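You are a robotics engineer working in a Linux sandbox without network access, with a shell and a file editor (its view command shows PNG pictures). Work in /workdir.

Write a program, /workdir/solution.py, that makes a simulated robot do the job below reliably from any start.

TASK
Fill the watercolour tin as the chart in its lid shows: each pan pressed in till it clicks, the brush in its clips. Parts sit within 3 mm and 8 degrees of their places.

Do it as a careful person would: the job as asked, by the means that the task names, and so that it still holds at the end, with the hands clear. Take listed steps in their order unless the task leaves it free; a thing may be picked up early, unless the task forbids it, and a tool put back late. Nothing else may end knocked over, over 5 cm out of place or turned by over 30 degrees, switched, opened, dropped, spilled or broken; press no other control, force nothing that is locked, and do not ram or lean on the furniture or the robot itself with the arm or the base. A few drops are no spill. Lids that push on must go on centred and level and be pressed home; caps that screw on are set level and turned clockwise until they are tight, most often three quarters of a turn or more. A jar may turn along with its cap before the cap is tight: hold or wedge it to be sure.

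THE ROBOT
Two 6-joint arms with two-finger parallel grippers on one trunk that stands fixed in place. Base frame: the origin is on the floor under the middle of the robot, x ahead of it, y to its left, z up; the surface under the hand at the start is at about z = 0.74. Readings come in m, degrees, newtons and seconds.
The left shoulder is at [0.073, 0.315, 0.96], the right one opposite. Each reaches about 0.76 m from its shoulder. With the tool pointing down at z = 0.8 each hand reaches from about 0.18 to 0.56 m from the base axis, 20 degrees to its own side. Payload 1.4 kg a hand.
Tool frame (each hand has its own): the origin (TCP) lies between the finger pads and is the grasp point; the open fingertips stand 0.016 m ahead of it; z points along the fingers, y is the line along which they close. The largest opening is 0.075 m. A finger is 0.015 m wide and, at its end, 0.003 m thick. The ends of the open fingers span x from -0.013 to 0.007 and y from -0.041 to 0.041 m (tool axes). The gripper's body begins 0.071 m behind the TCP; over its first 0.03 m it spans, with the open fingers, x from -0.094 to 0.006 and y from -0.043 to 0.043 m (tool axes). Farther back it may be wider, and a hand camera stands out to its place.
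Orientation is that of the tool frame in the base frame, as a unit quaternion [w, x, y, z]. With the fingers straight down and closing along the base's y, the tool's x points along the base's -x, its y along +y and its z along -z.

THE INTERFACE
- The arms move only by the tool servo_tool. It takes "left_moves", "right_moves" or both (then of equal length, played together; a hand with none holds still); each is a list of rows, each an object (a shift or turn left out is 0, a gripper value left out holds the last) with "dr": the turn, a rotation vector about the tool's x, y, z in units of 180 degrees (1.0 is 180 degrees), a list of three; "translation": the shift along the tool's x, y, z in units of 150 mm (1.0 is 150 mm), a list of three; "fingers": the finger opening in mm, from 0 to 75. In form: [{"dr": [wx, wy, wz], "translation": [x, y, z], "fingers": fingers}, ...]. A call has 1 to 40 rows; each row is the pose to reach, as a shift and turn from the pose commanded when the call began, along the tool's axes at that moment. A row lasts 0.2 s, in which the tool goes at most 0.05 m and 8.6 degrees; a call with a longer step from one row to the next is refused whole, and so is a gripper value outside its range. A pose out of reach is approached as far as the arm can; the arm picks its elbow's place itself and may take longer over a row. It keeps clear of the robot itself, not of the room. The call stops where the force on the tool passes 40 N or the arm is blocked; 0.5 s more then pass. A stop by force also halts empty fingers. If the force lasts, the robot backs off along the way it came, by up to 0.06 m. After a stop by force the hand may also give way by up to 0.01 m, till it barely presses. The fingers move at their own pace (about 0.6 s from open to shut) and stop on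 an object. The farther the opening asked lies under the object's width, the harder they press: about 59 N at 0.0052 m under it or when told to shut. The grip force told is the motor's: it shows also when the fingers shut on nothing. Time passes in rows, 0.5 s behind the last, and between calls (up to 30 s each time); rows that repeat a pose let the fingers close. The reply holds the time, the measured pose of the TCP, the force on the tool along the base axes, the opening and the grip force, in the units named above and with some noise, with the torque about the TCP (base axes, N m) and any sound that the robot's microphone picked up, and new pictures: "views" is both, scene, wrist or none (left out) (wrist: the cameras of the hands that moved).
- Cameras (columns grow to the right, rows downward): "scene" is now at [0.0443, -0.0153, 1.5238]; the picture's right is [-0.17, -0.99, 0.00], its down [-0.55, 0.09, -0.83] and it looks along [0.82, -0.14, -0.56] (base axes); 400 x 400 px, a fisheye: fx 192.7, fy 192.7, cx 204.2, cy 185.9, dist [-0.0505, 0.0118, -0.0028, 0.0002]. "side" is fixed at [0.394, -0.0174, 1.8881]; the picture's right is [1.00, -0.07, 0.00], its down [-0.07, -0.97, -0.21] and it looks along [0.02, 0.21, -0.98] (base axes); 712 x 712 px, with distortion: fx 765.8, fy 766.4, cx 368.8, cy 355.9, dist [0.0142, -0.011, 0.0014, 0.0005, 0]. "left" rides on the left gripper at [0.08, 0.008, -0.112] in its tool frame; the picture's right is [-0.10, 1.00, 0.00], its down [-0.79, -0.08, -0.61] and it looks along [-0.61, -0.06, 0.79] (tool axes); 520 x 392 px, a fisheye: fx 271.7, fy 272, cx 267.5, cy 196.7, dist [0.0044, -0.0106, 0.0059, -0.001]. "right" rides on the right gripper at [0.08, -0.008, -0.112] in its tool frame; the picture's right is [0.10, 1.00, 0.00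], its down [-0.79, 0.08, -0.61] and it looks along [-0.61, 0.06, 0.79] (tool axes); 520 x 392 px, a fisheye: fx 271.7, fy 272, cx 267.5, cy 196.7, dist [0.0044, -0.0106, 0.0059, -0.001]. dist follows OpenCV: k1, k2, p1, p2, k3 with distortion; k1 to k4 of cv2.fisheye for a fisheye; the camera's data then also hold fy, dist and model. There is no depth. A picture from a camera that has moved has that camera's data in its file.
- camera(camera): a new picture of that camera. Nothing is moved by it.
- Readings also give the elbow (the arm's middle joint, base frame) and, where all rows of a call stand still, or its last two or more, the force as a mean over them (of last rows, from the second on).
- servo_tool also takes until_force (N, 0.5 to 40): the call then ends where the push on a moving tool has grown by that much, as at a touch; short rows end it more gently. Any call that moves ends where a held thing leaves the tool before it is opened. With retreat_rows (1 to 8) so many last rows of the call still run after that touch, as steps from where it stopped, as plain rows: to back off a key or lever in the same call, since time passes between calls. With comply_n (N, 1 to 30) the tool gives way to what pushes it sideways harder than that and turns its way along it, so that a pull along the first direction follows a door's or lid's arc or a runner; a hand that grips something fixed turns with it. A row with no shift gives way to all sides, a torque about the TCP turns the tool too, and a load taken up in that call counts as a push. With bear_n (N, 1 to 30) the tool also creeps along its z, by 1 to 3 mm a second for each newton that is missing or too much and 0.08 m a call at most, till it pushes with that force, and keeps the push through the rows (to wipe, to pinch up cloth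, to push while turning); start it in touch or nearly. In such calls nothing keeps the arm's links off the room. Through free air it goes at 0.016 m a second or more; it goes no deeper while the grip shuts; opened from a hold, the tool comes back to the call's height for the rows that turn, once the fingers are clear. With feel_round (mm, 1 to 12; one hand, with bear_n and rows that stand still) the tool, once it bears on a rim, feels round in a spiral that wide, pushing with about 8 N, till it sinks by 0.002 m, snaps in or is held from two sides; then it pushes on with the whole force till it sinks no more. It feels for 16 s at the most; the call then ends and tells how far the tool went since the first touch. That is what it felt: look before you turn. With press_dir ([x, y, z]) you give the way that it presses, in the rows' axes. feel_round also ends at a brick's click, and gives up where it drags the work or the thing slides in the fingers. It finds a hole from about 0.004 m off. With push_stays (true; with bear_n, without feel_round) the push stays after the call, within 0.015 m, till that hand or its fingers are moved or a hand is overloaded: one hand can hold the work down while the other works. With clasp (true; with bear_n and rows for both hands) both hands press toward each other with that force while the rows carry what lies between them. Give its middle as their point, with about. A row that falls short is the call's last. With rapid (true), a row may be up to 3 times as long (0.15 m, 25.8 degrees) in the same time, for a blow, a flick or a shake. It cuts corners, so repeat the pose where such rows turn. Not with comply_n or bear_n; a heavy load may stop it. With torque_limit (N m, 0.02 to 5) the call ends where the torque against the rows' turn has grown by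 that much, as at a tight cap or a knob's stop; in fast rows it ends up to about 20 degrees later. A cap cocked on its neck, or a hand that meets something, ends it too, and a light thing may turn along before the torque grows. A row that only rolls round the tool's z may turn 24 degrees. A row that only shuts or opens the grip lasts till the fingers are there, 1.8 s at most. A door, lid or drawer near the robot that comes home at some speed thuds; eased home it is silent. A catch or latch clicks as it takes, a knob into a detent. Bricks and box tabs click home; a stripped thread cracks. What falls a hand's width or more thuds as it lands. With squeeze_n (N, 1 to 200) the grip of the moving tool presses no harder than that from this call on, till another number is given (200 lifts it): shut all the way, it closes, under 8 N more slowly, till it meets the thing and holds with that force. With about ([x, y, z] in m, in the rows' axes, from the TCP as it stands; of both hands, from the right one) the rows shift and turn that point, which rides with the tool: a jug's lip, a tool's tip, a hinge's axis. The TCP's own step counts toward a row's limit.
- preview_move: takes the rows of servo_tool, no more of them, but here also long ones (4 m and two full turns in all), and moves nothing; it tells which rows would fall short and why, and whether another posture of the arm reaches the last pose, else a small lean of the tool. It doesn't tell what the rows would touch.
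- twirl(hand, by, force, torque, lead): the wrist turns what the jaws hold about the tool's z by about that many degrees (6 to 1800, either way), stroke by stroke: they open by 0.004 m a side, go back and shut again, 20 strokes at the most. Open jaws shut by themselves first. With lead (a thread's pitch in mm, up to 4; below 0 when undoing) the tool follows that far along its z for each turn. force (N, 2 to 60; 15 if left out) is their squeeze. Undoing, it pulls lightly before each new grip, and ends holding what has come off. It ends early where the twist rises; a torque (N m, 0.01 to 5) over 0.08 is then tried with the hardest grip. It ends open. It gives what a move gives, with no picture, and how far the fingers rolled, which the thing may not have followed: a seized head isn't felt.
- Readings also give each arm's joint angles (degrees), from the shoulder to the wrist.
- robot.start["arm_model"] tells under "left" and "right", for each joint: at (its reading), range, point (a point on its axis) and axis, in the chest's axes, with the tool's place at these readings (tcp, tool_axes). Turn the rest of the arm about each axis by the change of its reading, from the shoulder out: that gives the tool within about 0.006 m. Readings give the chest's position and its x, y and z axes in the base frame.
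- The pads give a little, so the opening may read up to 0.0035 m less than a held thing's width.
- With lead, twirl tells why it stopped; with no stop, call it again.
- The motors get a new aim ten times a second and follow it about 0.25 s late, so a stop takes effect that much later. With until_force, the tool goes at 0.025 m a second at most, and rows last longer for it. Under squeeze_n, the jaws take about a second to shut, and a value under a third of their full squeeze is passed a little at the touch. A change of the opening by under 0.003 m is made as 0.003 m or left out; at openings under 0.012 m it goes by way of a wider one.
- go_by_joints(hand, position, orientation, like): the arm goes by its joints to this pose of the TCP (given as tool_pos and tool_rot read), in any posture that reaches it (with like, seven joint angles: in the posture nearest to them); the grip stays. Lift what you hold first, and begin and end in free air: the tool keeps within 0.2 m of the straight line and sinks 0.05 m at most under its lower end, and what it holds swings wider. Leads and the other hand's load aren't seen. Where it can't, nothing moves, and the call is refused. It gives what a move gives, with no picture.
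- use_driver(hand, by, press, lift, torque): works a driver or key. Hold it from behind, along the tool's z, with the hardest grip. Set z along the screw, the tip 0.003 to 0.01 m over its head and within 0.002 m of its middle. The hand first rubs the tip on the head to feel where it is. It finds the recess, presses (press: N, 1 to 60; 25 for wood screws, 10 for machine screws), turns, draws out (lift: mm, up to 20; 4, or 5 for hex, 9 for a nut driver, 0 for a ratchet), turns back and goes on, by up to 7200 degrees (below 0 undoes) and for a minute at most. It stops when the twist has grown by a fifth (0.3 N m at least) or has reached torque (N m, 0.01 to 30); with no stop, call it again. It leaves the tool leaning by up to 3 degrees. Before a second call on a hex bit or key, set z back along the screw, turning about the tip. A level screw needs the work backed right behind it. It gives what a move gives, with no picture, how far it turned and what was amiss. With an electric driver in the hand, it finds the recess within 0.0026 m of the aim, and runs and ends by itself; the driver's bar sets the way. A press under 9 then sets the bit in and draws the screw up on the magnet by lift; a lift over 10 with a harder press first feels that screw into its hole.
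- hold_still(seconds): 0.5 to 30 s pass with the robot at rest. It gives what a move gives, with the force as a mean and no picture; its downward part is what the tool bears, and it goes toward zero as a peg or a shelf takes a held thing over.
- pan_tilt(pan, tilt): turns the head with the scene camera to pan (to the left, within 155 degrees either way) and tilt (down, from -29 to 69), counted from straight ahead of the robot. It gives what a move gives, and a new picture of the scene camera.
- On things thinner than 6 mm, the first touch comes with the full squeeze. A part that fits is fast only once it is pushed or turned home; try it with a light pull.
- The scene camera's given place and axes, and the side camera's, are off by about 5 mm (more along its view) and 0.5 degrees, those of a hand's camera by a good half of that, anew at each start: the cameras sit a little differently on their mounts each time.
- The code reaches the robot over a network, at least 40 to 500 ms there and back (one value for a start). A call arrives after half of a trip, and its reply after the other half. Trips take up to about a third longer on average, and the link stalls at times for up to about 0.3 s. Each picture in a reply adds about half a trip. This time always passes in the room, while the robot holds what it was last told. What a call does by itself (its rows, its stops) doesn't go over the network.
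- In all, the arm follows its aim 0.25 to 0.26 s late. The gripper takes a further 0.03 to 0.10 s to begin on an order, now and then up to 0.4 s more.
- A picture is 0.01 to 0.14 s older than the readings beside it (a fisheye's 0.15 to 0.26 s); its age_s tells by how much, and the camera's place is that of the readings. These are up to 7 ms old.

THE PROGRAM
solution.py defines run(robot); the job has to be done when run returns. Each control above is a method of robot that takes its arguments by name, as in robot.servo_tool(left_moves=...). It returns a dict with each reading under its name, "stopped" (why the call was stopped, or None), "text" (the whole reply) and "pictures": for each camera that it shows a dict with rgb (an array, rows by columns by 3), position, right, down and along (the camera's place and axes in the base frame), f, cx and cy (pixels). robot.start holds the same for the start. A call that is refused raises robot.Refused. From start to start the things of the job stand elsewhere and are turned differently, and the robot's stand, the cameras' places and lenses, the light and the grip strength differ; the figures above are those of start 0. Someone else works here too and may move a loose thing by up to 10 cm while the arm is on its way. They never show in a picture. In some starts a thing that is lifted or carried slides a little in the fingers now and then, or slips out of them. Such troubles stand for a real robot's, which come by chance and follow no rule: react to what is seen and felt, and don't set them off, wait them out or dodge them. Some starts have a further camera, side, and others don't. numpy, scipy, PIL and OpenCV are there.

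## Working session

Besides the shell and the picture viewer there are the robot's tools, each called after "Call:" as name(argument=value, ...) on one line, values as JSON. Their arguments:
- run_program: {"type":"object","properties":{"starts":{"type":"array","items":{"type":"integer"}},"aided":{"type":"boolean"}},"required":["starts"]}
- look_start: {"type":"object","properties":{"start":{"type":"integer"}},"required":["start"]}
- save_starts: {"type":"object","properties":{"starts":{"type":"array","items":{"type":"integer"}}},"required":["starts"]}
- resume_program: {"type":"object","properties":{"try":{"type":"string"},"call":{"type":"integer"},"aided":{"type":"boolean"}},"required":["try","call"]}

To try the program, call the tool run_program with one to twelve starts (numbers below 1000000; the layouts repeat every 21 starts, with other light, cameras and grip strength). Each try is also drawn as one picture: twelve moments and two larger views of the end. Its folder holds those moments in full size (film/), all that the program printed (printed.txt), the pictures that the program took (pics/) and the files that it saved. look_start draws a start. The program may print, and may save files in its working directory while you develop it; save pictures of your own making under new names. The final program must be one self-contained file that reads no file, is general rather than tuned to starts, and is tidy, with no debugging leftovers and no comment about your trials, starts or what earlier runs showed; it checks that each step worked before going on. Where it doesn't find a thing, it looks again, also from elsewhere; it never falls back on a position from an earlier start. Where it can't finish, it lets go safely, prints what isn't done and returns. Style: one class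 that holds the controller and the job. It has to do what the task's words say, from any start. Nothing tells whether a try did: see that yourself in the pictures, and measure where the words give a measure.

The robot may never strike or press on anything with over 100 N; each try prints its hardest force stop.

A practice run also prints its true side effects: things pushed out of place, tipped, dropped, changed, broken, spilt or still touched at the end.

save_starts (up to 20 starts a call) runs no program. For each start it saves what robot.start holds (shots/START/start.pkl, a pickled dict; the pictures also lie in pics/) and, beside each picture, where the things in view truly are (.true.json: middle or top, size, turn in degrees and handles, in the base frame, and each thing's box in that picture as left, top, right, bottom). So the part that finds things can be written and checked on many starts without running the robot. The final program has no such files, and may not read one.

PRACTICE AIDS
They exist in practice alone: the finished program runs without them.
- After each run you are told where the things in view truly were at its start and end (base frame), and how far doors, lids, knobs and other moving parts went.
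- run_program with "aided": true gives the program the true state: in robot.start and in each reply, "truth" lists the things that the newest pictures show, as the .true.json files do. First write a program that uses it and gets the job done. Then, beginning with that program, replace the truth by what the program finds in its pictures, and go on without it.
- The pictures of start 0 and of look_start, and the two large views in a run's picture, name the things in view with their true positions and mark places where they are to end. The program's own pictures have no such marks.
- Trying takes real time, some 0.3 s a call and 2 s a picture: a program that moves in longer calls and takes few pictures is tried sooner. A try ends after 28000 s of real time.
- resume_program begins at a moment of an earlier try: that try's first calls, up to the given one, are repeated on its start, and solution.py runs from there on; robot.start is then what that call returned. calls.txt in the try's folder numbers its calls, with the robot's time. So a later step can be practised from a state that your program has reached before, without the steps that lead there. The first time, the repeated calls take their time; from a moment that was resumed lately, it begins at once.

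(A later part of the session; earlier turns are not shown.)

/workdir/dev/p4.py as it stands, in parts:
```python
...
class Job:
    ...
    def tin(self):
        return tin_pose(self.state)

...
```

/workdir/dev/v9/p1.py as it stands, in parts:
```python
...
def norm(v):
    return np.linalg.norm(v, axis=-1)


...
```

```bash
cd /workdir; sed -n 620,980p solution.py
```

```text
def face_cover(corners, directions, blur):
    """How much each face of a box (corners in the camera's frame) covers each direction."""
    faces = corners[..., FACES, :]
    outward = np.cross(faces[..., 1, :] - faces[..., 0, :], faces[..., 2, :] - faces[..., 0, :])
    facing = (outward * faces[..., 0, :]).sum(-1) < 0
    borders = unit(np.cross(np.roll(faces[facing], -1, -2), faces[facing])) * (0.85 / blur)
    inside = np.tanh(borders.astype(np.float32) @ directions.T.astype(np.float32))
    covered = np.zeros(facing.shape + (len(directions),), np.float32)
    covered[facing] = np.maximum(inside[:, :2] + inside[:, 2:], 0).prod(1) / 4
    return covered


def pan_layers(poses, directions, blur):
    """How much the body's six faces, the paint's sides and the paint's top cover each direction."""
    body, paint = (face_cover(apply(poses, box), directions, blur) for box in (PAN_BODY, PAN_PAINT))
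    body[:, 5] = np.maximum(body[:, 5] - paint.sum(1), 0)
    paint *= (np.maximum(1 - body.sum(1), 0) / np.maximum(paint.sum(1), 1e-3)).clip(0, 1)[:, None]
    return np.concatenate([body, paint[:, :4].sum(1, keepdims=True), paint[:, 5:]], 1)


def pan_patch(view, poses, image):
    """The pixels in and around pans (camera frame): directions, colours, and sectors for the background."""
    outline = pixels(view, apply(poses, CORNERS * PAN)).reshape(-1, 2)
    mask = np.zeros_like(view.free)
    hull = cv2.convexHull(np.round(outline).astype(np.int32))
    cv2.fillConvexPoly(mask, hull, 1)
    cv2.polylines(mask, [hull], True, 1, 7)
    rows, columns = np.nonzero(mask & view.free)
    uv = np.stack([columns, rows], 1)
    bearing = np.arctan2(*(uv - outline.mean(0)).T) * 6 / np.pi
    sectors = np.maximum(1 - np.abs((bearing - np.arange(12)[:, None] + 6) % 12 - 6), 0)
    return rays(view, uv), image[rows, columns] * view.gain, sectors.astype(np.float32)


def draw_pan(patch, poses, blur):
    """Draw a pan at each pose, each face in the colour that fits best. Gives misfits, colours and areas."""
    directions, seen, sectors = patch
    layers = pan_layers(poses, directions, blur)
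    layers = np.concatenate([layers, sectors * np.maximum(1 - layers.sum(1, keepdims=True), 0)], 1)
    colours = np.linalg.solve(layers @ layers.swapaxes(1, 2) + 0.01 * np.eye(20, dtype=np.float32), layers @ seen)
    return (layers.swapaxes(1, 2) @ colours - seen).reshape(len(poses), -1), colours, layers.sum(-1)


def fit_pan(view, guess, spread, blurs=(1.6, 0.6)):
    """The pose near the guess at which a drawn pan matches the picture; spread is along the pan's own axes."""
    start = pose = inverse(view.pose) @ guess
    for blur in blurs:
        patch = pan_patch(view, pose, cv2.GaussianBlur(view.rgb, (0, 0), blur))
        if len(patch[0]) < 80:
            break
        x, _ = least_squares(lambda x: draw_pan(patch, pose @ twist(x), np.hypot(blur, 0.75) / view.focal[0])[0],
                             [2e-3] * 3 + [1e-4] * 3, spread, untwist(inverse(start) @ pose), 40.0)
        pose = pose @ twist(x)
    return view.pose @ pose


def straightness(view, image, pose):
    """For each face of a pan (camera frame), the share of its outline that shows as a straight edge; and its area."""
    uv = pixels(view, np.concatenate([apply(pose, PAN_BODY)[FACES[:5]], apply(pose, PAN_PAINT)[FACES[5:]]]))
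    sides = np.roll(uv, -1, 1) - uv
    along = unit(sides)[:, :, None]
    across = along[..., ::-1] * (-1, 1)
    points = (uv[:, :, None] + sides[:, :, None] * np.linspace(0.2, 0.8, 6)[:, None]
              + across * np.linspace(-1, 1, 5).reshape(-1, 1, 1, 1, 1))
    rise, drift = (norm(sample(image, points + step) - sample(image, points - step)) for step in (across, along))
    shown = in_sight(view, points)
    shares = (np.clip(10 * (rise - 3 * drift), 0, 1) * shown).sum(-1) / (shown.sum(-1) + 0.5)
    return shares.max(0).mean(1), np.maximum(sides[:, 0, 1] * sides[:, 1, 0] - sides[:, 0, 0] * sides[:, 1, 1], 0)


def judge_pans(view, poses):
    """Sightings of a pan at each pose: how badly it fits, how much of it shows and what its colour is."""
    levels = cv2.GaussianBlur(np.log(view.rgb * view.gain + 20), (0, 0), 0.7)
    seen = inverse(view.pose) @ poses
    patch = pan_patch(view, seen, cv2.GaussianBlur(view.rgb, (0, 0), 0.6))
    misfits, colours, areas = draw_pan(patch, seen, 0.95 / view.focal[0])
    plain = np.sum((patch[1] - patch[1].mean(0)) ** 2) + 1 if len(patch[1]) else 1
    sightings = []
    for pose, local, misfit, colour, area in zip(poses, seen, misfits, colours, areas + 1e-6):
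        outline = cv2.convexHull(pixels(view, apply(local, CORNERS * PAN)).astype(np.float32))
        paint = area[6:8] @ colour[6:8] / area[6:8].sum()
        as_other = material_costs(view, colour)
        bare_ground = (as_other[8:, view.ground] < as_other[8:].min(1) + 1.5) & (area[8:] > 0.5)
        light = np.quantile(colour[8:][bare_ground].sum(1), 0.8) / GROUND_LIGHT[view.ground] if bare_ground.any() else 1
        lights = np.clip(light, 0.6, 1.4) ** 0.6 * np.array([0.8, 1.1] if 0.6 < pose[2, 2] < 0.97 else [1])
        as_paint = np.min([material_costs(view, paint[None], light)[0] for light in lights], 0)
        if as_paint.argmin() in (BLACK, WHITE):
            rimmed = colour[5].sum() > 1.4 * paint.sum() and (pose[2, 2] > 0.5 or paint.max() < 55)
            as_paint[BLACK] = as_paint.min() + (0 if rimmed else 4)
        upper = np.outer(pose[2, :3], (-1, 1)).ravel() > 0.8
        as_body = np.where(upper, as_other[:6, WHITE], as_other[:6, [BLACK, WHITE]].min(1))
        stray = np.clip(as_body - as_other[:6, :WHITE].min(1), 0, 4) @ area[:6]
        bare = np.clip(as_paint[:WHITE].min() - as_paint.min(), 0, 4)
        _, axis, angle = resting(pose)
        unusual = (angle > DEG) + (axis == 1) + 2 * (pose[2, 2] < -0.5)
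        misfit = np.sum(misfit ** 2) / plain * (1 + (stray + bare * area[6:8].sum()) / area[:8].sum())
        shaded = view.ground == WHITE and pose[2, 2] < 0.5
        shares, sizes = straightness(view, levels, local)
        shares = shares[sizes >= 0.4 * sizes.max()]
        sightings.append(SimpleNamespace(
            view=view, pose=pose, misfit=misfit, cost=np.log(misfit + 0.003) + 0.17 * unusual, paint=area[6:8].sum(),
            shown=area[:8].sum() / cv2.contourArea(outline) / 0.9,
            alone=bare_ground @ area[8:] / area[8:].sum(), straight=shares.max(), boxy=shares.mean(),
            colour=np.minimum(as_paint[:WHITE] - as_paint[:WHITE].min(), 8)
            * np.clip(area[7] / 150 - 0.3, 0, 1) * (1 - bare / 4) * (0.5 if shaded else 1)))
    return sightings


def resting(pose):
    """The pose turned so that the axis nearest to the vertical is vertical; that axis, and the angle turned."""
    axis = np.abs(pose[2, :3]).argmax()
    up = pose[:3, axis] * np.sign(pose[2, axis])
    angle = np.arccos(min(up[2], 1))
    turn = Rotation.from_rotvec(unit(np.cross(up, UP)) * angle).as_matrix()
    return frame(turn @ pose[:3, :3], place(pose)), axis, angle


def underside(pose):
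    """How high above the table the lowest corner of a pan is."""
    return pose[2, 3] - np.abs(pose[2, :3]) @ PAN - TABLE


def refit_pan(view, pose, turn=0.2, lift=0.004):
    """Fit a pan from a pose, allowing for about this much turn and lift; one that lies flat stays so."""
    _, axis, angle = resting(pose)
    upward = np.arange(3) == axis
    return fit_pan(view, pose, np.r_[np.where(upward | (angle > DEG), turn, 1e-5), np.where(upward, lift, 0.004)])


def best_pan(view, guesses):
    """The best sighting from any of the guesses; in the tin, a pan most likely sits in a well."""
    fits = [fit_pan(view, guess, [0.2] * 3 + [0.004] * 3) for guess in guesses]
    best = min(judge_pans(view, np.array(fits)), key=lambda sighting: sighting.misfit).pose
    starts = [best, resting(best)[0]] + [resting(fit)[0] for fit in fits if abs(fit[2, 0]) > 0.9][:1]
    if best[2, 2] < 0.5:
        line = unit(place(best) - place(view.pose))
        mirrored = frame((np.eye(3) - 2 * np.outer(line, line)) @ best[:3, :3] * (-1, 1, 1), place(best))
        starts.append(resting(mirrored)[0])
    starts += [start @ spin(1, np.pi) for start in starts if start[2, 2] < 0.5]
    fits = [refit_pan(view, start) for start in starts]
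    fits = [fit for fit in fits if not DEG < resting(fit)[2] < (12 if view.ground == WOOD else 25) * DEG]
    wells = sorted(view.wells, key=lambda well: norm(project(view, place(well)) - project(view, place(best))))[:1]
    sightings = judge_pans(view, np.array(fits + wells))
    sightings[-1].cost -= 0.45 * len(wells)
    return min(sightings, key=lambda sighting: sighting.cost)


def is_pan(sighting):
    """Whether a sighting is of a pan rather than of a stain, a shadow or an edge."""
    if abs(sighting.pose[2, 3] - TABLE - 0.014) > 0.022:
        return False
    if sighting.view.ground == WHITE:
        return sighting.shown > 0.45 and sighting.paint > 40 and sighting.misfit < 0.4 and sighting.straight > 0.4
    straight = sighting.straight if sighting.colour.max() > 3 else sighting.boxy
    return sighting.shown > 0.6 and sighting.alone > 0.4 and straight > 0.5 + 0.5 * sighting.misfit


def track_paint(view, guess, paint, spread):
    """Fit the outline of a pan's paint. Gives the pose and the number of edge points that fit."""
    rgb, tint = cv2.GaussianBlur(view.rgb * view.gain / SHADES[WHITE], (0, 0), 0.6), SHADES[paint] / SHADES[WHITE]
    pale = rgb.min(2)
    dull = pale if paint == BLACK else 1 - rgb @ unit(tint - tint.mean())
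    start = pose = inverse(view.pose) @ guess
    half = PAN_PAINT[-1]
    for reach in (6, 3, 2, 1.5):
        eye, found = place(inverse(pose)), []
        for out in np.array([(1, 0, 0), (-1, 0, 0), (0, 1, 0), (0, -1, 0)]):
            middle = half * (out + UP) - 0.0005 * UP * (eye @ out > half @ np.abs(out))
            along = 0.85 * half * np.cross(UP, out)
            edges = edge_points([(middle - along, middle + along, out, 10)])
            uv, normals = edge_normals(view, pose, edges)
            offset, contrast = find_edges(pale if eye @ out > 0.04 else dull, uv, normals, reach)
            found.append((edges[0], uv + (offset[:, None] + 0.3) * normals, normals, contrast > 0.04))
        points, uv, normals, clear = map(np.concatenate, zip(*found))
        clear &= in_sight(view, uv - 2.5 * normals)

        def residuals(x):
            return ((pixels(view, apply(pose @ twist(x), points)) - uv) * normals).sum(-1) * clear * 0.22

        x, _ = least_squares(residuals, [1e-4] * 3 + [1e-5] * 3, spread, untwist(inverse(start) @ pose), reach / 6)
        good = clear & (np.abs(residuals(x)) < 0.25)
        pose = pose @ twist(x)
    return SimpleNamespace(pose=view.pose @ pose, count=good.sum())


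def turn_between(a, b):
    """The angle between two attitudes of a pan, which looks the same turned end for end."""
    return norm(untwist(inverse(a) @ b @ spin(2, [0, np.pi]))[:, :3]).min()


def fuse(sightings):
    """The attitude that suits the latest sightings best, at the point nearest to all their lines of sight."""
    sightings = sightings[-4:]
    attitudes = []
    for sighting in sorted(sightings, key=lambda s: norm(place(s.pose) - place(s.view.pose)) / s.shown ** 2):
        if all(turn_between(sighting.pose, other) > 9 * DEG for other in attitudes):
            attitudes.append(sighting.pose)
    options = [[s if turn_between(s.pose, attitude) < 9 * DEG else
                judge_pans(s.view, refit_pan(s.view, frame(attitude[:3, :3], place(s.pose)), 0.02)[None])[0]
                for s in sightings] for attitude in attitudes]
    best = np.argmin([sum(s.cost for s in option) for option in options])
    weights, points = [], [place(s.pose) for s in options[best]]
    for s, point in zip(sightings, points):
        line = point - place(s.view.pose)
        weights.append(np.linalg.inv(np.eye(3) * (0.008 * norm(line)) ** 2 + np.outer(line, line) * (0.015 + 0.2 * s.misfit) ** 2))
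    point = np.linalg.solve(sum(weights), sum(w @ p for w, p in zip(weights, points)))
    return frame(attitudes[best][:3, :3], point), options[best]


def guess_pans(view, point, paint_map, white_map):
    """For each way of lying, the pose near a point that covers most paint and white; the best few, with scores."""
    seen = inverse(view.pose) @ shift(point)
    step = 0.0016 * view.focal[0] / norm(place(seen))
    centre = pixels(view, place(seen))
    uv, moves = centre + step * grid(range(-12, 13), range(-12, 13)), step * grid(range(-5, 6), range(-5, 6))
    layers = pan_layers((seen @ ATTITUDES).reshape(-1, 4, 4), rays(view, uv), 0.4 * step / view.focal[0])
    scores = sum(part.sum(1) @ sample(image, uv + moves[:, None]).T
                 for part, image in ((layers[:, 6:], paint_map), (layers[:, :6], white_map))).reshape(len(LEANS), -1)
    guesses = []
    for lean in np.argsort(-scores.max(1)):
        yaw, move = divmod(scores[lean].argmax(), len(moves))
        guesses.append((scores[lean].max(), shift(on_level(view, centre + moves[move], point[2])) @ ATTITUDES[lean, yaw]))
    return guesses


def on_level(view, uv, height):
    """The points at a height that show at pixels uv."""
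    direction = rays(view, uv) @ view.pose[:3, :3].T
    return place(view.pose) + direction * ((height - place(view.pose)[2]) / np.minimum(direction[..., 2:], -1e-3))


def find_pans(view, wanted):
    """The pans that the view shows at the places for which wanted(points) holds."""
    white_map = np.clip(evidence(view, [WHITE]), -0.6, 1 if view.ground == WOOD else 0.1)
    seeds = []
    for k in view.sought:
        blob = cv2.GaussianBlur(view.odds[..., k] * view.free / np.float32(255), (0, 0), 4)
        rows, columns = np.nonzero((blob > (0.35 if view.ground == WOOD or k == BLACK else 0.15)) & (blob >= cv2.dilate(blob, np.ones((15, 15)))))
        points = on_level(view, np.stack([columns, rows], 1), TABLE + 0.015)
        near = wanted(points) & (norm(points - place(view.pose)) < 0.36)
        seeds += [(k, point) for point in points[near]]
    found = []
    for k, point in seeds:
        if any(norm(point - place(pan.pose)) < 0.014 for pan in found):
            continue
        guesses = guess_pans(view, point - 0.005 * UP, evidence(view, [k] if k < WHITE else list(range(WHITE))), white_map)
        if guesses[0][0] < (45 if view.ground == WOOD else 15) or any(norm(place(guesses[0][1]) - place(pan.pose)) < 0.008 for pan in found):
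            continue
        pan = best_pan(view, [pose for _, pose in guesses[:3]])
        if is_pan(pan) and all(norm(place(pan.pose) - place(other.pose)) > 0.012 for other in found):
            found.append(pan)
    return found


def tray_light(view):
    """The tray on a millimetre grid as a view shows it: the eye's place, the pixels, their log paleness and mask."""
    uv = project(view, apply(view.tin, grid(np.arange(-103, 104), np.arange(-46, 47), [8]) / 1000)).reshape(207, -1, 2)
    level = cv2.GaussianBlur(np.log(sample(view.rgb, uv).min(2) + 10.0), (0, 0), 0.7)
    return SimpleNamespace(eye=place(inverse(view.tin) @ view.pose), uv=uv, level=level, shown=in_sight(view, uv))


def find_bare_pans(view, empties):
    """Pans in the tray that hide their paint: their tops are brighter than the empty tray was from the same side."""
    now, found = tray_light(view), []
    empty = min(empties, key=lambda empty: norm(empty.eye - now.eye))
    change, shown = now.level - empty.level, now.shown & empty.shown
    bright = shown & (change > (np.median(change[shown]) + 0.06 if shown.any() else 0))
    count, labels = cv2.connectedComponents(cv2.morphologyEx(bright.astype(np.uint8), cv2.MORPH_OPEN, np.ones((5, 5))))
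    for uv in (now.uv[labels == k] for k in range(1, count) if 100 < np.sum(labels == k) < 1000):
        guesses = []
        for top in (on_level(view, uv, TABLE + height) for height in (0.02, 0.033)):
            x, y = np.linalg.eigh(np.cov(top[:, :2].T))[1][:, 0]
            pose = shift(top.mean(0)) @ spin(2, np.arctan2(y, x))
            guesses += [pose @ shift(-(np.abs(turn[2, :3]) @ PAN) * UP) @ turn for turn in BARE_TURNS]
        found.append(best_pan(view, guesses))
    return [s for s in found if s.misfit < 0.2 and s.pose[2, 2] < 0.5]


# ---------------------------------------------------------------- the brush

BRUSH = np.array([0.066, 0.0045, 0.0045])
FERRULE = 0.036
# The heights at which the brush can lie: on the table, on a board or in the clips, and on its rests.
BRUSH_LEVELS = TABLE + np.array([0.0045, 0.0123, 0.022])
TRAY_LEVEL = TABLE + 0.0088


def track_brush(view, guess, spread):
    """Fit the red handle's outline. Gives the pose (x to the tip), and the numbers of side points and ends that fit."""
    image = cv2.GaussianBlur(view.rgb @ (view.gain * np.float32([1, -1.35, 0])) + 100, (0, 0), 0.7)
    start = pose = inverse(view.pose) @ guess
    along = np.linspace(-0.062, FERRULE - 0.003, 25)
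    radius = np.interp(along, (-0.066, -0.048), (0.0028, 0.0042))
    for reach in (8, 5, 3, 2, 1.5):
        eye = place(inverse(pose))
        near = unit(eye * (0, 1, 1))
        side, x = np.cross((1, 0, 0), near), np.eye(3)[0]
        edges = [(a * x + s * r * side, x, -s * side) for a, r in zip(along, radius) for s in (-1, 1)]
        for s in (-0.001, 0, 0.001):
            edges += [(-0.066 * x + np.sign(eye[0] + 0.066) * 0.0027 * near + s * side, side, x),
                      (FERRULE * x + 0.004 * near + s * side, side, -x)]
        edges = np.array(edges).transpose(1, 0, 2)
        uv, normals = edge_normals(view, pose, edges)
        offset, contrast = find_edges(image, uv, normals, reach)
        clear = in_sight(view, uv + 2 * normals) & in_sight(view, uv - 2 * normals) & (contrast > 0.04)

        def residuals(step):
            moved = pixels(view, apply(pose @ twist(step), edges[0])) - uv
            return ((moved * normals).sum(-1) - offset) * clear

        step, _ = least_squares(residuals, [1e-4] * 3 + [1e-5] * 3, spread, untwist(inverse(start) @ pose), reach / 2)
        good = clear & (np.abs(residuals(step)) < 1.2)
        pose = pose @ twist(step)
    return SimpleNamespace(pose=view.pose @ pose, sides=good[:50].sum(), ends=int(good[50::2].any()) + int(good[51::2].any()))


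def refit_brush(view, pose):
    """Fit the brush from a pose, at the nearest height at which it can lie."""
    line = place(pose) - place(view.pose)
    x, y, _ = place(inverse(view.tin) @ pose)
    in_channel = abs(x) < 0.04 and CLIP_Y + 0.006 < y < WELL_Y - 0.018 and abs(pose[:3, 0] @ view.tin[:3, 1]) < 0.1
    level = TRAY_LEVEL if in_channel else BRUSH_LEVELS[np.abs(BRUSH_LEVELS - pose[2, 3]).argmin()]
    return track_brush(view, shift(line * (level - pose[2, 3]) / line[2]) @ pose, (1e-5, 1e-5, 0.1, 0.006, 0.006, 0.001))


def find_brush(view, wanted):
    """The brush, if the view shows all its handle at a place for which wanted(points) holds."""
    red = evidence(view, [NAMES.index("red")])
    rows, columns = np.nonzero(red[::3, ::3] > 0)
    seeds = on_level(view, 3 * np.stack([columns, rows], 1), TABLE + 0.015)
    seeds = seeds[wanted(seeds) & (norm(seeds - place(view.pose)) < 0.36)]
    if not len(seeds):
        return None
    poses = (shift(seeds)[:, None] @ spin(2, np.arange(0, 360, 4) * DEG)).reshape(-1, 4, 4)
    seen = (inverse(view.pose) @ poses).astype(np.float32)
    parts = ((grid(np.linspace(-0.06, 0.032, 12), (-0.002, 0.002), [0]), red),
             (grid(np.linspace(-0.055, 0.03, 5), (-0.009, 0.009), [0]), -red),
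             (grid((-0.074, 0.043), [0, 0], [0]), -red), (grid((0.042, 0.048), [0], [0]), evidence(view, [WHITE])))
    scores = sum(sample(image, pixels(view, apply(seen, points))).sum(1) for points, image in parts)
    spread = (1e-5, 1e-5, 0.1, 0.01, 0.01, 0.01)
    ways = track_brush(view, poses[scores.argmax()], spread).pose @ [np.eye(4), shift((FERRULE - BRUSH[0], 0, 0)) @ spin(2, np.pi)]
    head = project(view, apply(ways, grid(np.linspace(0.04, 0.06, 11), (-0.007, 0, 0.007), [0]))).reshape(2, -1, 3, 2)
    colours = sample(view.rgb, head).astype(float)
    contrast = (norm(colours - colours[:, :, 1:2])[..., ::2].min(2) * in_sight(view, head).all(2)).sum(1)
    fit = refit_brush(view, track_brush(view, ways[contrast.argmax()], spread).pose)
    return fit if scores.max() > 20 and fit.sides > 40 and fit.ends == 2 and contrast.max() > 1.5 * contrast.min() else None


# ---------------------------------------------------------------- the job

BRUSH_SLOT = 8
GOALS = np.concatenate([WELLS, [CLIPS]])
PAN_TURNS, BRUSH_TURNS = spin(2, [0, np.pi]), spin(0, [0.0])
PAN_GRASPS = pinches((0, 90), np.arange(-30, 56, 5), 0.001)
DEEP_GRASPS = pinches((0, 90, 180, 270), np.arange(-70, 71, 7), -0.001)
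# Grasps that are not square to the thing (turns about the tool's x and z), and what speaks against each.
SKEWS = np.array([(s * a, s * b, 3 + (a + b) / 5) for a, b in ((12, 0), (0, 12), (0, 24), (24, 0)) for s in (-1, 1)])
BRUSH_GRASPS = (shift(grid([0], (0, -0.003, 0.003, -0.007, 0.007), [0]))[:, None]
                @ pinches((0, 180), np.arange(-15, 41, 5), -0.002)).reshape(-1, 4, 4)
PAN_POKES = pokes((0, 90), np.arange(-20, 31, 5), 0.006)
```

```bash
cd /workdir/dev; cat > meas.py <<'E'
# meas.py FILE : rows "start tin(x y yaw) brush(x y z yaw) 8x pan(x y z yaw)" in mm / degrees
import sys,numpy as np
for line in open(sys.argv[1]):
    v=[float(x) for x in line.split()]
    if not v: continue
    s,(tx,ty,ta),th=int(v[0]),v[1:4],np.reshape(v[4:],(-1,4))
    c,n=np.cos(np.radians(ta)),np.sin(np.radians(ta))
    loc=(th[:,:2]-(tx,ty))@np.array([[c,-n],[n,c]])
    goal=np.array([(0,-30)]+[(-77+22*i,8.5) for i in range(8)])
    d=np.linalg.norm(loc-goal,axis=1); a=np.abs((th[:,3]-ta+90)%180-90); b=abs((th[0,3]-ta+180)%360-180)
    print(s,'pans: worst %.1f mm %d deg z %s | brush %.1f mm %d deg z %d'%(d[1:].max(),a[1:].max(),set(th[1:,2].astype(int).tolist()),d[0],b,th[0,2]))
E
cat > t051.txt <<'E'
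400 520 -94 23 532 -122 752 23 446 -116 751 -158 467 -108 751 -157 487 -99 751 -158 507 -91 751 23 527 -82 751 23 548 -74 751 23 568 -65 751 -158 588 -57 751 22
401 454 3 164 461 33 752 164 526 -26 751 165 505 -20 751 164 484 -14 751 -16 463 -8 751 -16 442 -2 751 164 420 4 751 164 399 10 751 -17 378 16 751 -16
402 514 94 101 543 100 752 101 521 17 751 101 516 39 751 -79 512 60 751 101 508 82 751 101 504 103 751 -79 500 125 751 101 496 147 751 -79 492 168 751 -80
403 518 -16 83 548 -20 753 82 501 -91 751 84 503 -69 751 83 506 -48 751 83 509 -26 751 -97 511 -4 751 -97 514 18 751 84 517 40 751 82 519 62 751 83
404 439 33 176 441 64 752 176 516 20 751 -3 494 22 751 -4 472 23 751 176 450 25 751 -4 428 26 751 176 406 28 751 -3 384 29 751 -4 362 31 751 176
405 426 118 -11 420 89 752 -11 352 141 751 -12 374 137 751 168 395 133 751 168 417 128 751 -12 439 124 751 168 460 119 751 -12 482 115 751 168 503 111 751 168
406 518 80 11 524 50 753 11 441 73 751 -169 463 78 751 12 485 82 751 11 506 86 751 11 528 90 751 -169 549 94 751 -169 571 98 751 11 593 102 751 -169
407 424 -67 71 452 -77 752 71 391 -137 751 -108 398 -116 751 71 405 -95 751 72 412 -75 751 -109 419 -54 751 72 427 -33 751 71 434 -12 751 71 441 9 751 -108
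408 430 -69 96 460 -65 752 96 430 -147 751 96 428 -125 751 96 425 -103 751 96 423 -81 751 96 421 -59 751 -84 418 -37 751 -84 416 -15 751 96 414 6 751 96
409 381 -82 22 391 -110 752 22 307 -104 751 23 327 -95 751 -158 348 -87 751 23 368 -79 751 -158 388 -70 751 -158 409 -62 751 22 429 -53 751 22 449 -45 751 -158
410 479 54 -13 472 24 752 -12 405 78 751 168 427 73 751 168 448 69 751 168 470 64 751 168 491 59 751 168 513 54 751 167 534 50 751 -12 555 45 751 -13
411 408 -71 -28 392 -97 752 -28 344 -28 751 -28 363 -38 751 152 383 -48 751 -28 402 -59 751 152 422 -69 751 152 441 -79 751 152 460 -90 751 -28 480 -100 751 -28
E
python meas.py t051.txt
```

```text
400 pans: worst 1.2 mm 1 deg z {751} | brush 0.5 mm 0 deg z 752
401 pans: worst 0.9 mm 1 deg z {751} | brush 1.7 mm 0 deg z 752
402 pans: worst 1.1 mm 1 deg z {751} | brush 0.5 mm 0 deg z 752
403 pans: worst 0.9 mm 1 deg z {751} | brush 0.4 mm 1 deg z 753
404 pans: worst 1.5 mm 1 deg z {751} | brush 1.1 mm 0 deg z 752
405 pans: worst 1.0 mm 1 deg z {751} | brush 0.5 mm 0 deg z 752
406 pans: worst 1.5 mm 1 deg z {751} | brush 0.6 mm 0 deg z 753
407 pans: worst 0.6 mm 1 deg z {751} | brush 0.4 mm 0 deg z 752
408 pans: worst 0.9 mm 0 deg z {751} | brush 0.9 mm 0 deg z 752
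409 pans: worst 1.2 mm 1 deg z {751} | brush 1.3 mm 0 deg z 752
410 pans: worst 1.8 mm 1 deg z {751} | brush 0.8 mm 1 deg z 752
411 pans: worst 0.9 mm 0 deg z {751} | brush 2.0 mm 0 deg z 752
```

```bash
cd /workdir; sed -n 980,1420p solution.py
```

```text
PAN_POKES = pokes((0, 90), np.arange(-20, 31, 5), 0.006)
# Ways of setting a pan down (turns about its x and y), and what speaks against each.
POSTURES = np.array([(0, 0, 0)] + [(s * x, s * y, cost) for s in (-1, 1) for x, y, cost in (
    (20, 0, 1.3), (35, 0, 2.3), (90, 0, 14), (105, 0, 18), (0, 20, 1.3), (0, 35, 2.3), (0, 90, 10), (0, 105, 12), (0, 113, 15))])
TIN_PARTS = ([(shift((0, s * 0.0445, 0.0065)), np.array([0.103, 0.0015, 0.0065])) for s in (-1, 1)]
             + [(shift((s * 0.1015, 0, 0.0065)), np.array([0.0015, 0.046, 0.0065])) for s in (-1, 1)]
             + [(shift((0, WELL_Y, 0.0045)), np.array([0.089, 0.0175, 0.0045]))])
HAND = hand_balls(0.04)
HAND_BODY = HAND[HAND[:, 2] < -0.06]
SIGHT_LINE = np.linspace((0.075, 0, -0.105, 0.012), (0.012, 0, -0.003, 0.012), 8)
ROBOT_BODY = [(shift((0, 0, 0.5)), np.array([0.155, 1, 0.355])), (shift((0, 0, 1)), np.array([0.11, 1, 1]))]
BODY_ROOM = 0.035
CLICK_FORCES = (8, 14, 19, 24)
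# What is estimated: for each arm six joint offsets and a twist of its base, then the lid's angle, then the tin's x, y and heading.
ARM_STATE, LID_STATE = {"left": slice(0, 12), "right": slice(12, 24)}, 24
ARM_UNITS = np.array([DEG] * 9 + [0.001] * 3)
ARM_MEAN = ARM_UNITS * (0, 0.3, 0.3, 0, 0, 0, 0, -0.45, 0, 0, 0, 1.5)
ARM_SPREAD = ARM_UNITS * (0.55, 0.4, 0.5, 1.8, 1.6, 1.8, 0.3, 0.3, 0.05, 12, 8, 1.5)
ARM_NOISE = np.diag([0.2 * DEG] * 3 + [0.0006] * 3 + [0.1 * DEG]) ** 2


def tin_pose(state):
    return shift(state[..., -3:] * (1, 1, 0) + TABLE * UP) @ spin(2, state[..., -1])


def nearest_turn(pose, turns, other):
    """Of the poses in which a thing looks the same, the one turned most like the other."""
    options = pose @ turns
    return options[(options[:, :3, :3] * other[:3, :3]).sum((1, 2)).argmax()]


def certainty(costs):
    """By how much the best paint explains a colour better than the next one."""
    return np.diff(np.sort(costs), axis=-1)[..., 0]


def new_pan(pose, paint=None):
    """A loose pan, whose paint may be known from its history."""
    past = np.zeros(WHITE) if paint is None else 12.0 * (np.arange(WHITE) != paint)
    return SimpleNamespace(half=PAN, turns=PAN_TURNS, pose=pose, sightings=[], past=past, colour=past, tries=0, flat=False)


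def beside(sighting, point):
    """How far the line of sight to a sighting passes by a point."""
    return norm(np.cross(point - place(sighting.pose), unit(place(sighting.pose) - place(sighting.view.pose))))


def squared(grasps):
    """Grasps as they are once the shut fingers have turned the thing square to them and centred it."""
    closing = grasps[:, :3, 1]
    axis = np.sign(closing) * (np.abs(closing) == np.abs(closing).max(1, keepdims=True))
    angle = np.arccos(np.minimum((closing * axis).sum(1, keepdims=True), 1))
    grasps = twist(np.hstack([angle * unit(np.cross(closing, axis)), 0 * axis])) @ grasps
    return frame(grasps[:, :3, :3], place(grasps) * (axis == 0))


def width(thing, grasp):
    return round(2 * thing.half @ np.abs(grasp[:3, 1]), 3)


class Job:
    """Moves the arms, keeps track of the things on the table and fills the tin."""

    def __init__(self, robot):
        self.robot, self.reply = robot, robot.start
        self.base = {hand: shift(np.add(robot.start["chest position"], at)) for hand, at in SHOULDER.items()}
        self.mount, self.aim, self.drag = dict(CAMERA_MOUNT), {}, {hand: np.zeros(6) for hand in SHOULDER}
        self.state = np.r_[ARM_MEAN, ARM_MEAN, 0, 0, 0, 0]
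        self.doubt = np.diag(np.r_[ARM_SPREAD, ARM_SPREAD, 0.1 * DEG, 1, 1, 1]) ** 2
        self.hand, self.load, self.slot, self.pressed, self.target, self.failed = None, None, None, None, None, False
        self.edge, self.cabinet, self.chart = WORK_AREA[1, 0], -1.0, np.zeros((len(WELLS), WHITE))
        self.pans, self.brush, self.rests, self.misses, self.lookouts, self.glances = [], None, [], [], [], 0
        self.seated, self.clicked, self.empties = set(), set(), []
        self.tries, self.insertions, self.pokes = np.zeros((3, len(GOALS)), int)

    # ------------------------------------------------------------ where the arms are

    @property
    def tin(self):
        return tin_pose(self.state)

    @property
    def boxes(self):
        return tin_boxes(self.tin, self.state[LID_STATE])

    def joints(self, hand):
        """The joint angles, sharpened by the tool's position and corrected for the joints' play."""
        q = (np.delete(self.reply[hand + "_joint angles"], 2) - JOINT_ZERO) * JOINT_SIGN[hand] * DEG
        slopes = jacobian(self.base[hand], q)
        off = self.reply[hand + "_tool_pos"] - place(forward(self.base[hand], q))
        q += slopes.T @ np.linalg.solve(slopes @ slopes.T + np.eye(3) / 16, off)
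        return q - PLAY * np.clip((self.aim.get(hand, q) - q) / DEAD_BAND, -1, 1)

    def tool(self, hand, q=None, state=None):
        """Where the tool truly is at joint angles q."""
        x = (self.state if state is None else state)[..., ARM_STATE[hand]]
        q = (self.joints(hand) if q is None else q) + x[..., :6]
        return forward(self.base[hand] @ twist(x[..., 6:]), stretched(q, -shortfall(q, x[..., 9:])))

    def reach(self, hand, poses):
        """The joint angles that truly bring the tool to the poses."""
        x = self.state[ARM_STATE[hand]]
        q = plain = backward(self.base[hand] @ twist(x[6:]), poses)
        for _ in range(4):
            q = stretched(plain, shortfall(q, x[9:]))
        return q - x[:6]

    def learn(self, residuals, noise, gate=np.inf):
        """Improve the estimate of the arms and the tin by one Kalman step, unless the residuals are implausible."""
        r = residuals(self.state + 1e-6 * np.eye(len(self.state) + 1, len(self.state), -1))
        slopes = (r[1:] - r[0]).T / 1e-6
        weight = np.linalg.inv(slopes @ self.doubt @ slopes.T + noise)
        if r[0] @ weight @ r[0] > gate:
            return False
        gain = self.doubt @ slopes.T @ weight
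        self.state = self.state - gain @ r[0]
        self.doubt = self.doubt - gain @ slopes @ self.doubt
        self.doubt = (self.doubt + self.doubt.T) / 2
        return True

    # ------------------------------------------------------------ moving

    def anchor(self, hand):
        """Command the pose that the hand has, so that its aim is known."""
        q = self.joints(hand)
        pose = forward(self.base[hand], q)
        self.reply = self.robot.go_by_joints(
            hand=hand, position=place(pose).tolist(), like=list(self.reply[hand + "_joint angles"]),
            orientation=np.roll(Rotation.from_matrix(pose[:3, :3]).as_quat(), 1).tolist())
        self.aim[hand] = q

    def play(self, aims, fingers=None, views="none"):
        """Send the working arm through a list of aims for its joints, in rows as short as need be."""
        hand, path = self.hand, [self.aim[self.hand]]
        for aim in np.clip(aims, JOINT_LOW, JOINT_HIGH):
            poses = forward(self.base[hand], np.linspace(path[-1], aim, 9))
            steps = untwist(inverse(poses[:-1]) @ poses[1:])
            count = int(8 * max(norm(steps[:, 3:]).max() / 0.044, norm(steps[:, :3]).max() / (7.7 * DEG))) + 1
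            path += list(np.linspace(path[-1], aim, count + 1)[1:])
        while len(path) > 1:
            part, path = np.array(path[:41]), path[40:]
            poses = forward(self.base[hand], part)
            rows = [{"dr": (x[:3] / np.pi).tolist(), "translation": (x[3:] / 0.15).tolist()}
                    for x in untwist(inverse(poses[0]) @ poses[1:])]
            if fingers is not None:
                rows[0]["fingers"] = float(min(1000 * fingers, 75))
            self.reply = self.robot.servo_tool(**{hand + "_moves": rows}, views=views)
            self.aim[hand] = part[-1]
            self.listen()
            if self.reply["stopped"] or "out of reach" in self.reply["text"]:
                del self.aim[hand]
                self.aim[hand] = self.joints(hand)
                raise RuntimeError(self.reply["stopped"] or "the arm fell short of its pose")

    def listen(self):
        """A click means that the pan being pressed has gone home, a pop that one near the hand has sprung loose."""
        heard = str(self.reply.get("heard"))
        if self.pressed and ("snap" in heard or "click" in heard):
            self.seat(self.pressed)
        if "pop" in heard:
            self.pressed = None
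            for slot in self.seated - {BRUSH_SLOT}:
                if norm(place(self.tin @ WELLS[slot]) - place(self.tool(self.hand))) < 0.042:
                    self.unseat(slot)

    def grip(self, opening):
        self.play([self.aim[self.hand]], opening)

    def body_room(self, hand, q):
        """How far the hand stays from the robot's own body at joint angles q."""
        return clearance(forward(self.base[hand], q), HAND, ROBOT_BODY).min(-1)

    def lifted(self, q):
        """The joint angles raised till the hand and its load clear the robot and everything on and around the table."""
        balls = hand_balls(0.05)
        lowest = (apply(self.tool(self.hand, q), balls[:, :3])[:, 2] - balls[:, 3]).min()
        q = rise(q, max(SAFE_HEIGHT + (0.012 if self.load else 0) - lowest, 0))
        for _ in range(3):
            q = stretched(q, max(BODY_ROOM - self.body_room(self.hand, q), 0))
        return q

    def follow(self, path, fingers=None):
        """Move through joint angles, each joint's aim leading it by as much as it lags."""
        q = self.joints(self.hand)
        lead, aims = self.aim[self.hand] - q, []
        for before, after in zip([q] + path, path):
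            lead = np.where(np.abs(after - before) > 0.2 * DEG, np.choose(after > before, usual_lag(after)), lead)
            aims.append(after + lead)
        self.play(aims + aims[-1:], fingers)

    def climb(self, q):
        """The way from joint angles straight up to a safe height, slow while the hand is low."""
        return list(q + np.outer((0, 0.03, 0.06, 0.1, 0.18, 0.38, 0.68, 1), self.lifted(q) - q))

    def travel(self, q, fingers=None):
        """Go up, across and straight down to joint angles; the fingers move only once the hand is up."""
        up, down = self.climb(self.joints(self.hand)), self.climb(q)[::-1]
        across = [self.lifted(between) for between in np.linspace(up[-1], down[0], 6)[1:-1]]
        if np.abs(up[-1] - up[0]).max() > DEG:
            self.follow(up[1:])
            self.anchor(self.hand)
        self.follow((across if np.abs(up[-1] - down[0]).max() > 3 * DEG else []) + down, fingers)

    def head_for(self, tool, height, fingers=None):
        """Travel to some height over a pose of the tool; should the step fail, that pose is shunned later."""
        self.target = tool
        self.travel(rise(self.reach(self.hand, tool), height), fingers)

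    def use(self, hand):
        """Make this the working hand, after putting the other one out of the way."""
        if self.hand not in (hand, None):
            self.travel(np.array([42 if self.hand == "left" else -42, 5, 12, -17, 0, 0]) * DEG)
        if hand not in (self.hand, None):
            self.anchor(hand)
        self.hand = hand

    def lead(self, q, forwards, share=1.0):
        """How far the aims must lead the joints to turn them one way, or a share of that."""
        lag = usual_lag(q)
        return lag.mean(0) + share * (np.choose(forwards, lag) + self.drag[self.hand] * (forwards == (RUN_UP > 0)) - lag.mean(0))

    def holding(self):
        """The aims, eased so that no joint is about to slip."""
        q = self.joints(self.hand)
        return np.clip(self.aim[self.hand], q + self.lead(q, False, 0.55), q + self.lead(q, True, 0.55))

    def settle(self, goal):
        """Move the joints finely. Those of the wrist stick and slip, so they always end with the same short run."""
        q = self.joints(self.hand)
        moving, start = np.abs(goal - q) > FINEST_STEP, goal - RUN_UP
        first, last = start > q, np.where(RUN_UP, RUN_UP > 0, goal > q)
        there, end = start + self.lead(q, first), goal + self.lead(q, last)
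        count = min(3 + int(np.abs(start - q)[moving].max(initial=0) / (0.5 * DEG)), 12)
        aims = [*np.linspace(q + self.lead(q, first, 0.7), there, count), there,
                *np.linspace(start + self.lead(q, last), end, 5), end, end, goal + self.lead(q, last, 0.55)]
        self.play(np.where(moving, aims, self.holding()))
        missed = np.clip(goal - self.joints(self.hand), -0.4 * DEG, 0.4 * DEG)
        self.drag[self.hand] += 0.25 * moving * (RUN_UP != 0) * (missed - 0.3 * self.drag[self.hand])

    def sunk(self, q, held, level):
        """The joint angles with the shoulder alone turned till a frame that rides with the tool is at a level."""
        q = q.copy()
        for _ in range(2):
            heights = (self.tool(self.hand, q + np.outer((0, 1e-4), np.eye(6)[1])) @ held)[:, 2, 3]
            q[1] += (level - heights[0]) * 1e-4 / (heights[1] - heights[0])
        return q

    def line_up(self, target, held, hover, slack):
        """Hover over the target so that a frame that rides with the tool is centred on it after sinking 4 mm.

        The swing and the elbow cannot be set finely, so the other joints make up for their small errors.
        """
        hand, fine = self.hand, [1, 3, 4, 5]
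        gate = shift((hover - 0.004) * UP) @ target
        ideal = self.reach(hand, gate @ inverse(held))
        if leeway(ideal) < -DEG:
            raise RuntimeError("the place has gone out of reach")

        def errors(q):
            poses = self.tool(hand, q) @ held
            return np.concatenate([place(poses) - place(gate), untwist(poses @ inverse(gate))[..., 2:3]], -1)

        for attempt in range(8):
            if self.slot in self.seated:
                return
            q = self.joints(hand)
            miss = errors(self.sunk(q, held, gate[2, 3]))
            if norm(miss * (1, 1, 0, 0.03)) < slack * (1 + attempt / 8) and abs(errors(q)[2] - 0.0045) < 0.0015 + slack:
                return
            goal = np.where(np.abs(ideal - q) > DEG * np.array([0.45, 0, 1.8 / np.cos(q[2] - 14 * DEG), 0, 0, 0]), ideal, q)
            for _ in range(3):
                near = errors(goal + np.vstack([np.zeros(6), 1e-5 * np.eye(6)[fine]]))
                goal[fine] -= np.linalg.solve((near[1:] - near[0]).T / 1e-5, near[0])
            self.settle(self.sunk(goal, held, gate[2, 3] + 0.0045))

    def sink(self, target, held):
        """Lower a frame that rides with the tool to the target's level, by the shoulder alone."""
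        shoulder = np.arange(6) == 1
        for attempt in range(5):
            q, aim = self.joints(self.hand), self.aim[self.hand]
            way = self.sunk(q, held, target[2, 3] + 0.0005) - q
            if way[1] < (0.17 if attempt else 0.08) * DEG or self.slot in self.seated:
                return
            start, end = aim if attempt else q + self.lead(q, True, 0.7), q + way + self.lead(q, True)
            aims = np.linspace(start, np.maximum(end, start + 0.17 * DEG), 3 + min(int(way[1] / (0.1 * DEG)), 10))
            self.play(np.where(shoulder, [*aims, aims[-1]], self.holding()))

    def press(self, forces):
        """Press straight down, harder and harder till the pan clicks, and ease off. Gives False if it sits on an edge."""
        rest, q = self.aim[self.hand], self.joints(self.hand)
        push = -jacobian(self.base[self.hand], q)[2] / STIFFNESS
        most = ((10.3 * DEG - (rest - q) * np.sign(push)) / (np.abs(push) + 1e-9)).min()
        level, entered = TABLE + WELLS[0, 2, 3] + 0.0026 + 0.0004 * self.insertions[self.slot], True
        for force in np.unique(np.minimum(forces, most)):
            if entered and self.slot not in self.seated:
                self.play(np.linspace(self.aim[self.hand], rest + force * push, 5)[[1, 2, 3, 4, 4]])
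                entered = force < 12 or not self.load or (self.tool(self.hand) @ self.load.held)[2, 3] < level - force * GIVE
        self.play(np.linspace(self.aim[self.hand], self.joints(self.hand), 7)[1:])
        return entered

    def back_off(self):
        self.follow(list(rise(self.joints(self.hand), np.array([0.004, 0.008, 0.012]))))

    # ------------------------------------------------------------ looking

    def view(self):
        """A picture from the working hand, with the hand and its load masked."""
        hand = self.hand
        self.play([self.aim[hand]], views="wrist")
        view = make_view(self.reply["pictures"][hand], self.tool(hand) @ self.mount[hand])
        view.gap = self.reply[hand + "_finger_gap"]
        cover_hand(view, self.mount[hand], view.gap)
        classify(view)
        view.bare = view.free.copy()
        if self.load:
            self.check_load()
            self.track_load(view)
        return view

    def head_view(self):
        self.reply = self.robot.pan_tilt(pan=0, tilt=62)
        picture = self.reply["pictures"]["scene"]
        axes = Rotation.from_matrix(np.array([picture["right"], picture["down"], picture["along"]]).T)
        view = make_view(picture, frame(axes.as_matrix(), picture["position"]))
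        classify(view)
        return view

    def look_at(self, point, roll=0.0, lean=0):
        """A view of a point from a safe height; the hand leans, rolls and stands off only as far as it must."""
        point = np.array([point[0], point[1], TABLE + 0.01])
        away = point - place(self.base[self.hand])
        rolls = np.array([np.clip(roll / DEG, -105, 105), 0, 50, -50, 100, -100]) * DEG
        rolls, leans, ahead = grid(rolls, np.arange(lean, 66, 3) * DEG, (0, 0.03, 0.06)).T
        poses = (shift(point + np.outer(ahead, (1, 0, 0))) @ spin(2, np.arctan2(away[1], away[0])) @ spin(1, -leans) @ spin(2, rolls)
                 @ DOWN @ shift(np.outer(-0.14 / np.cos(leans), UP)))
        q = self.reach(self.hand, poses)
        fine = (leeway(q) > 6 * DEG) & (self.body_room(self.hand, q) > BODY_ROOM)
        if not fine.any():
            raise RuntimeError("there is no way to look at that place")
        lid, half = self.boxes[1]
        blocked = hidden(point, place(poses @ self.mount[self.hand]), [(lid, half + 0.008)])
        best = np.where(fine, leans + 0.2 * np.abs(rolls - roll) + blocked + 100 * ahead, np.inf).argmin()
        self.travel(self.lifted(q[best]), None if self.load else 0.075)
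        return self.view()

    def find_mount(self):
        """Measure where the working hand's camera sits, from its view of the fingers against the table."""
        side, best = 1 if self.hand == "left" else -1, 0.5
        for spot in ((0.36, 0.36 * side), (0.36, 0.22 * side), (0.42, 0.42 * side)):
            views = [self.look_at(spot, lean=10)]
            self.play([self.aim[self.hand]] * 4, 0.02)
            mount, share = fit_mount(views + [self.view()], CAMERA_MOUNT[self.hand])
            if share > best:
                self.mount[self.hand], best = mount, share
            if share > 0.75:
                return

    def loosen_tin(self, distance, pose=None):
        """Allow for the tin having moved about this far, or having gone to a new pose."""
        self.doubt[-4:, -4:] += np.diag([min(3 * distance, 0.03) * self.tries.any(), distance, distance, 10 * distance]) ** 2
        if pose is not None:
            self.state[-3:] = pose[0, 3], pose[1, 3], np.arctan2(pose[1, 0], pose[0, 0])

    def see_tin(self, view, search=False):
        """The tin's pose as the view has it, or None. What the view shows also calibrates the arm and reads the chart."""
        fit = track_tin(view, self.tin, self.state[LID_STATE])
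        if search or (fit.shown > 110 and not fit.good):
            fits = [fit] + [track_tin(view, guess, self.state[LID_STATE]) for guess in search_tin(view, self.edge)]
            fit = max(fits, key=lambda fit: fit.count * fit.sure)
        if not fit.good or (search and not fit.sure):
            return None
        hand, q, seen = self.hand, self.joints(self.hand), inverse(view.pose) @ fit.pose
        noise = 4 * np.linalg.inv(fit.stiffness) + ARM_NOISE

        def residuals(state):
            off = untwist(inverse(self.tool(hand, q, state) @ self.mount[hand] @ seen) @ tin_pose(state))
            return np.concatenate([off, state[..., LID_STATE, None] - fit.lid], -1)

        if not self.learn(residuals, noise, 27):
            if not fit.sure or not (search or fit.count > 90 or self.in_tin(place(self.tool(hand))[None])[0]):
                return None
            self.loosen_tin(0.03, fit.pose)
            if not self.learn(residuals, noise, 50):
                self.doubt[ARM_STATE[hand], ARM_STATE[hand]] += np.diag(0.2 * ARM_SPREAD) ** 2
                return None
        view.pose = self.tool(hand) @ self.mount[hand]
        tin = self.tin @ twist(-ARM_NOISE[:6] @ np.linalg.solve(noise, residuals(self.state)))
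        if unit(place(view.pose) - place(tin @ CARD)) @ (tin @ CARD)[:3, 2] > 0.3 and not self.tries.any():
            self.chart += paint_costs(view, tin @ SQUARES)
        return tin

    def find_tin(self):
        """Look for the tin around its last place, then wherever the head sees something like it."""
        for choice, roll in ((None, 0), (0, 60), (None, -60), (1, 0), (2, 0), (0, 0), (None, 90), (None, -90)):
            if choice is not None:
                self.use_head(choice)
            if self.see_tin(self.look_at(place(self.tin), roll * DEG), True) is not None:
                return
        raise RuntimeError("the tin is not to be found")

    def use_head(self, choice=0):
        """Get the hands out of the way and look for the tin and the table's far edge with the head."""
        hand = self.hand
        self.use(None)
        view = self.head_view()
        self.edge = far_edge(view)
        self.cabinet = cabinet_end(view, self.edge)
        self.loosen_tin(0.03, search_tin(view, self.edge)[choice])
        self.use(hand)

    def on_table(self, points):
        return (points[:, 0] > self.edge - 0.42) & (points[:, 0] < self.edge) & (np.abs(points[:, 1]) < 0.48)

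    def in_tin(self, points):
        return (np.abs(apply(inverse(self.tin), points)[:, :2]) < (0.104, 0.047)).all(1)

    def masked(self, view, inside):
        """A copy of the view for finding things inside the tin or beside it, with the rest of the tin masked."""
        view, (tray, lid) = copy(view), self.boxes
        view.free, view.tin, view.ground, view.sought, view.wells = view.free.copy(), self.tin, WOOD, range(WOOD), []
        piled = [place(pan.pose) for pan in self.pans if pan.pose[2, 3] > TABLE + 0.017]
        seated = [box for box in self.seated_boxes() if all(norm(place(box[0]) - at) > 0.04 for at in piled)]
        cover_boxes(view, [lid] + (seated if inside else [tray]))
        if inside:
            empty = [slot for slot in range(len(WELLS)) if slot not in self.seated]
            view.ground, view.sought = WHITE, [self.colours()[slot] for slot in empty if self.tries[slot]]
            view.wells = shift(0.001 * UP) @ self.tin @ WELLS[empty]
        return view

    def tray_views(self):
        """Views of the tray from three sides, with the lid and the loose things masked."""
        for roll, lean, along in ((75, 0, 0.04), (0, 28, 0), (-75, 0, -0.04)):
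            view = self.look_at(place(self.tin @ shift((along, 0, 0))), roll * DEG, lean)
            view.tin, view.ground, view.wells = self.see_tin(view), WHITE, []
            if view.tin is not None:
                cover_boxes(view, self.boxes[1:] + self.loose_boxes())
                yield view

    def loose_boxes(self, but=None):
        return [(thing.pose, thing.half) for thing in self.pans + [self.brush] if thing and thing is not but]
```

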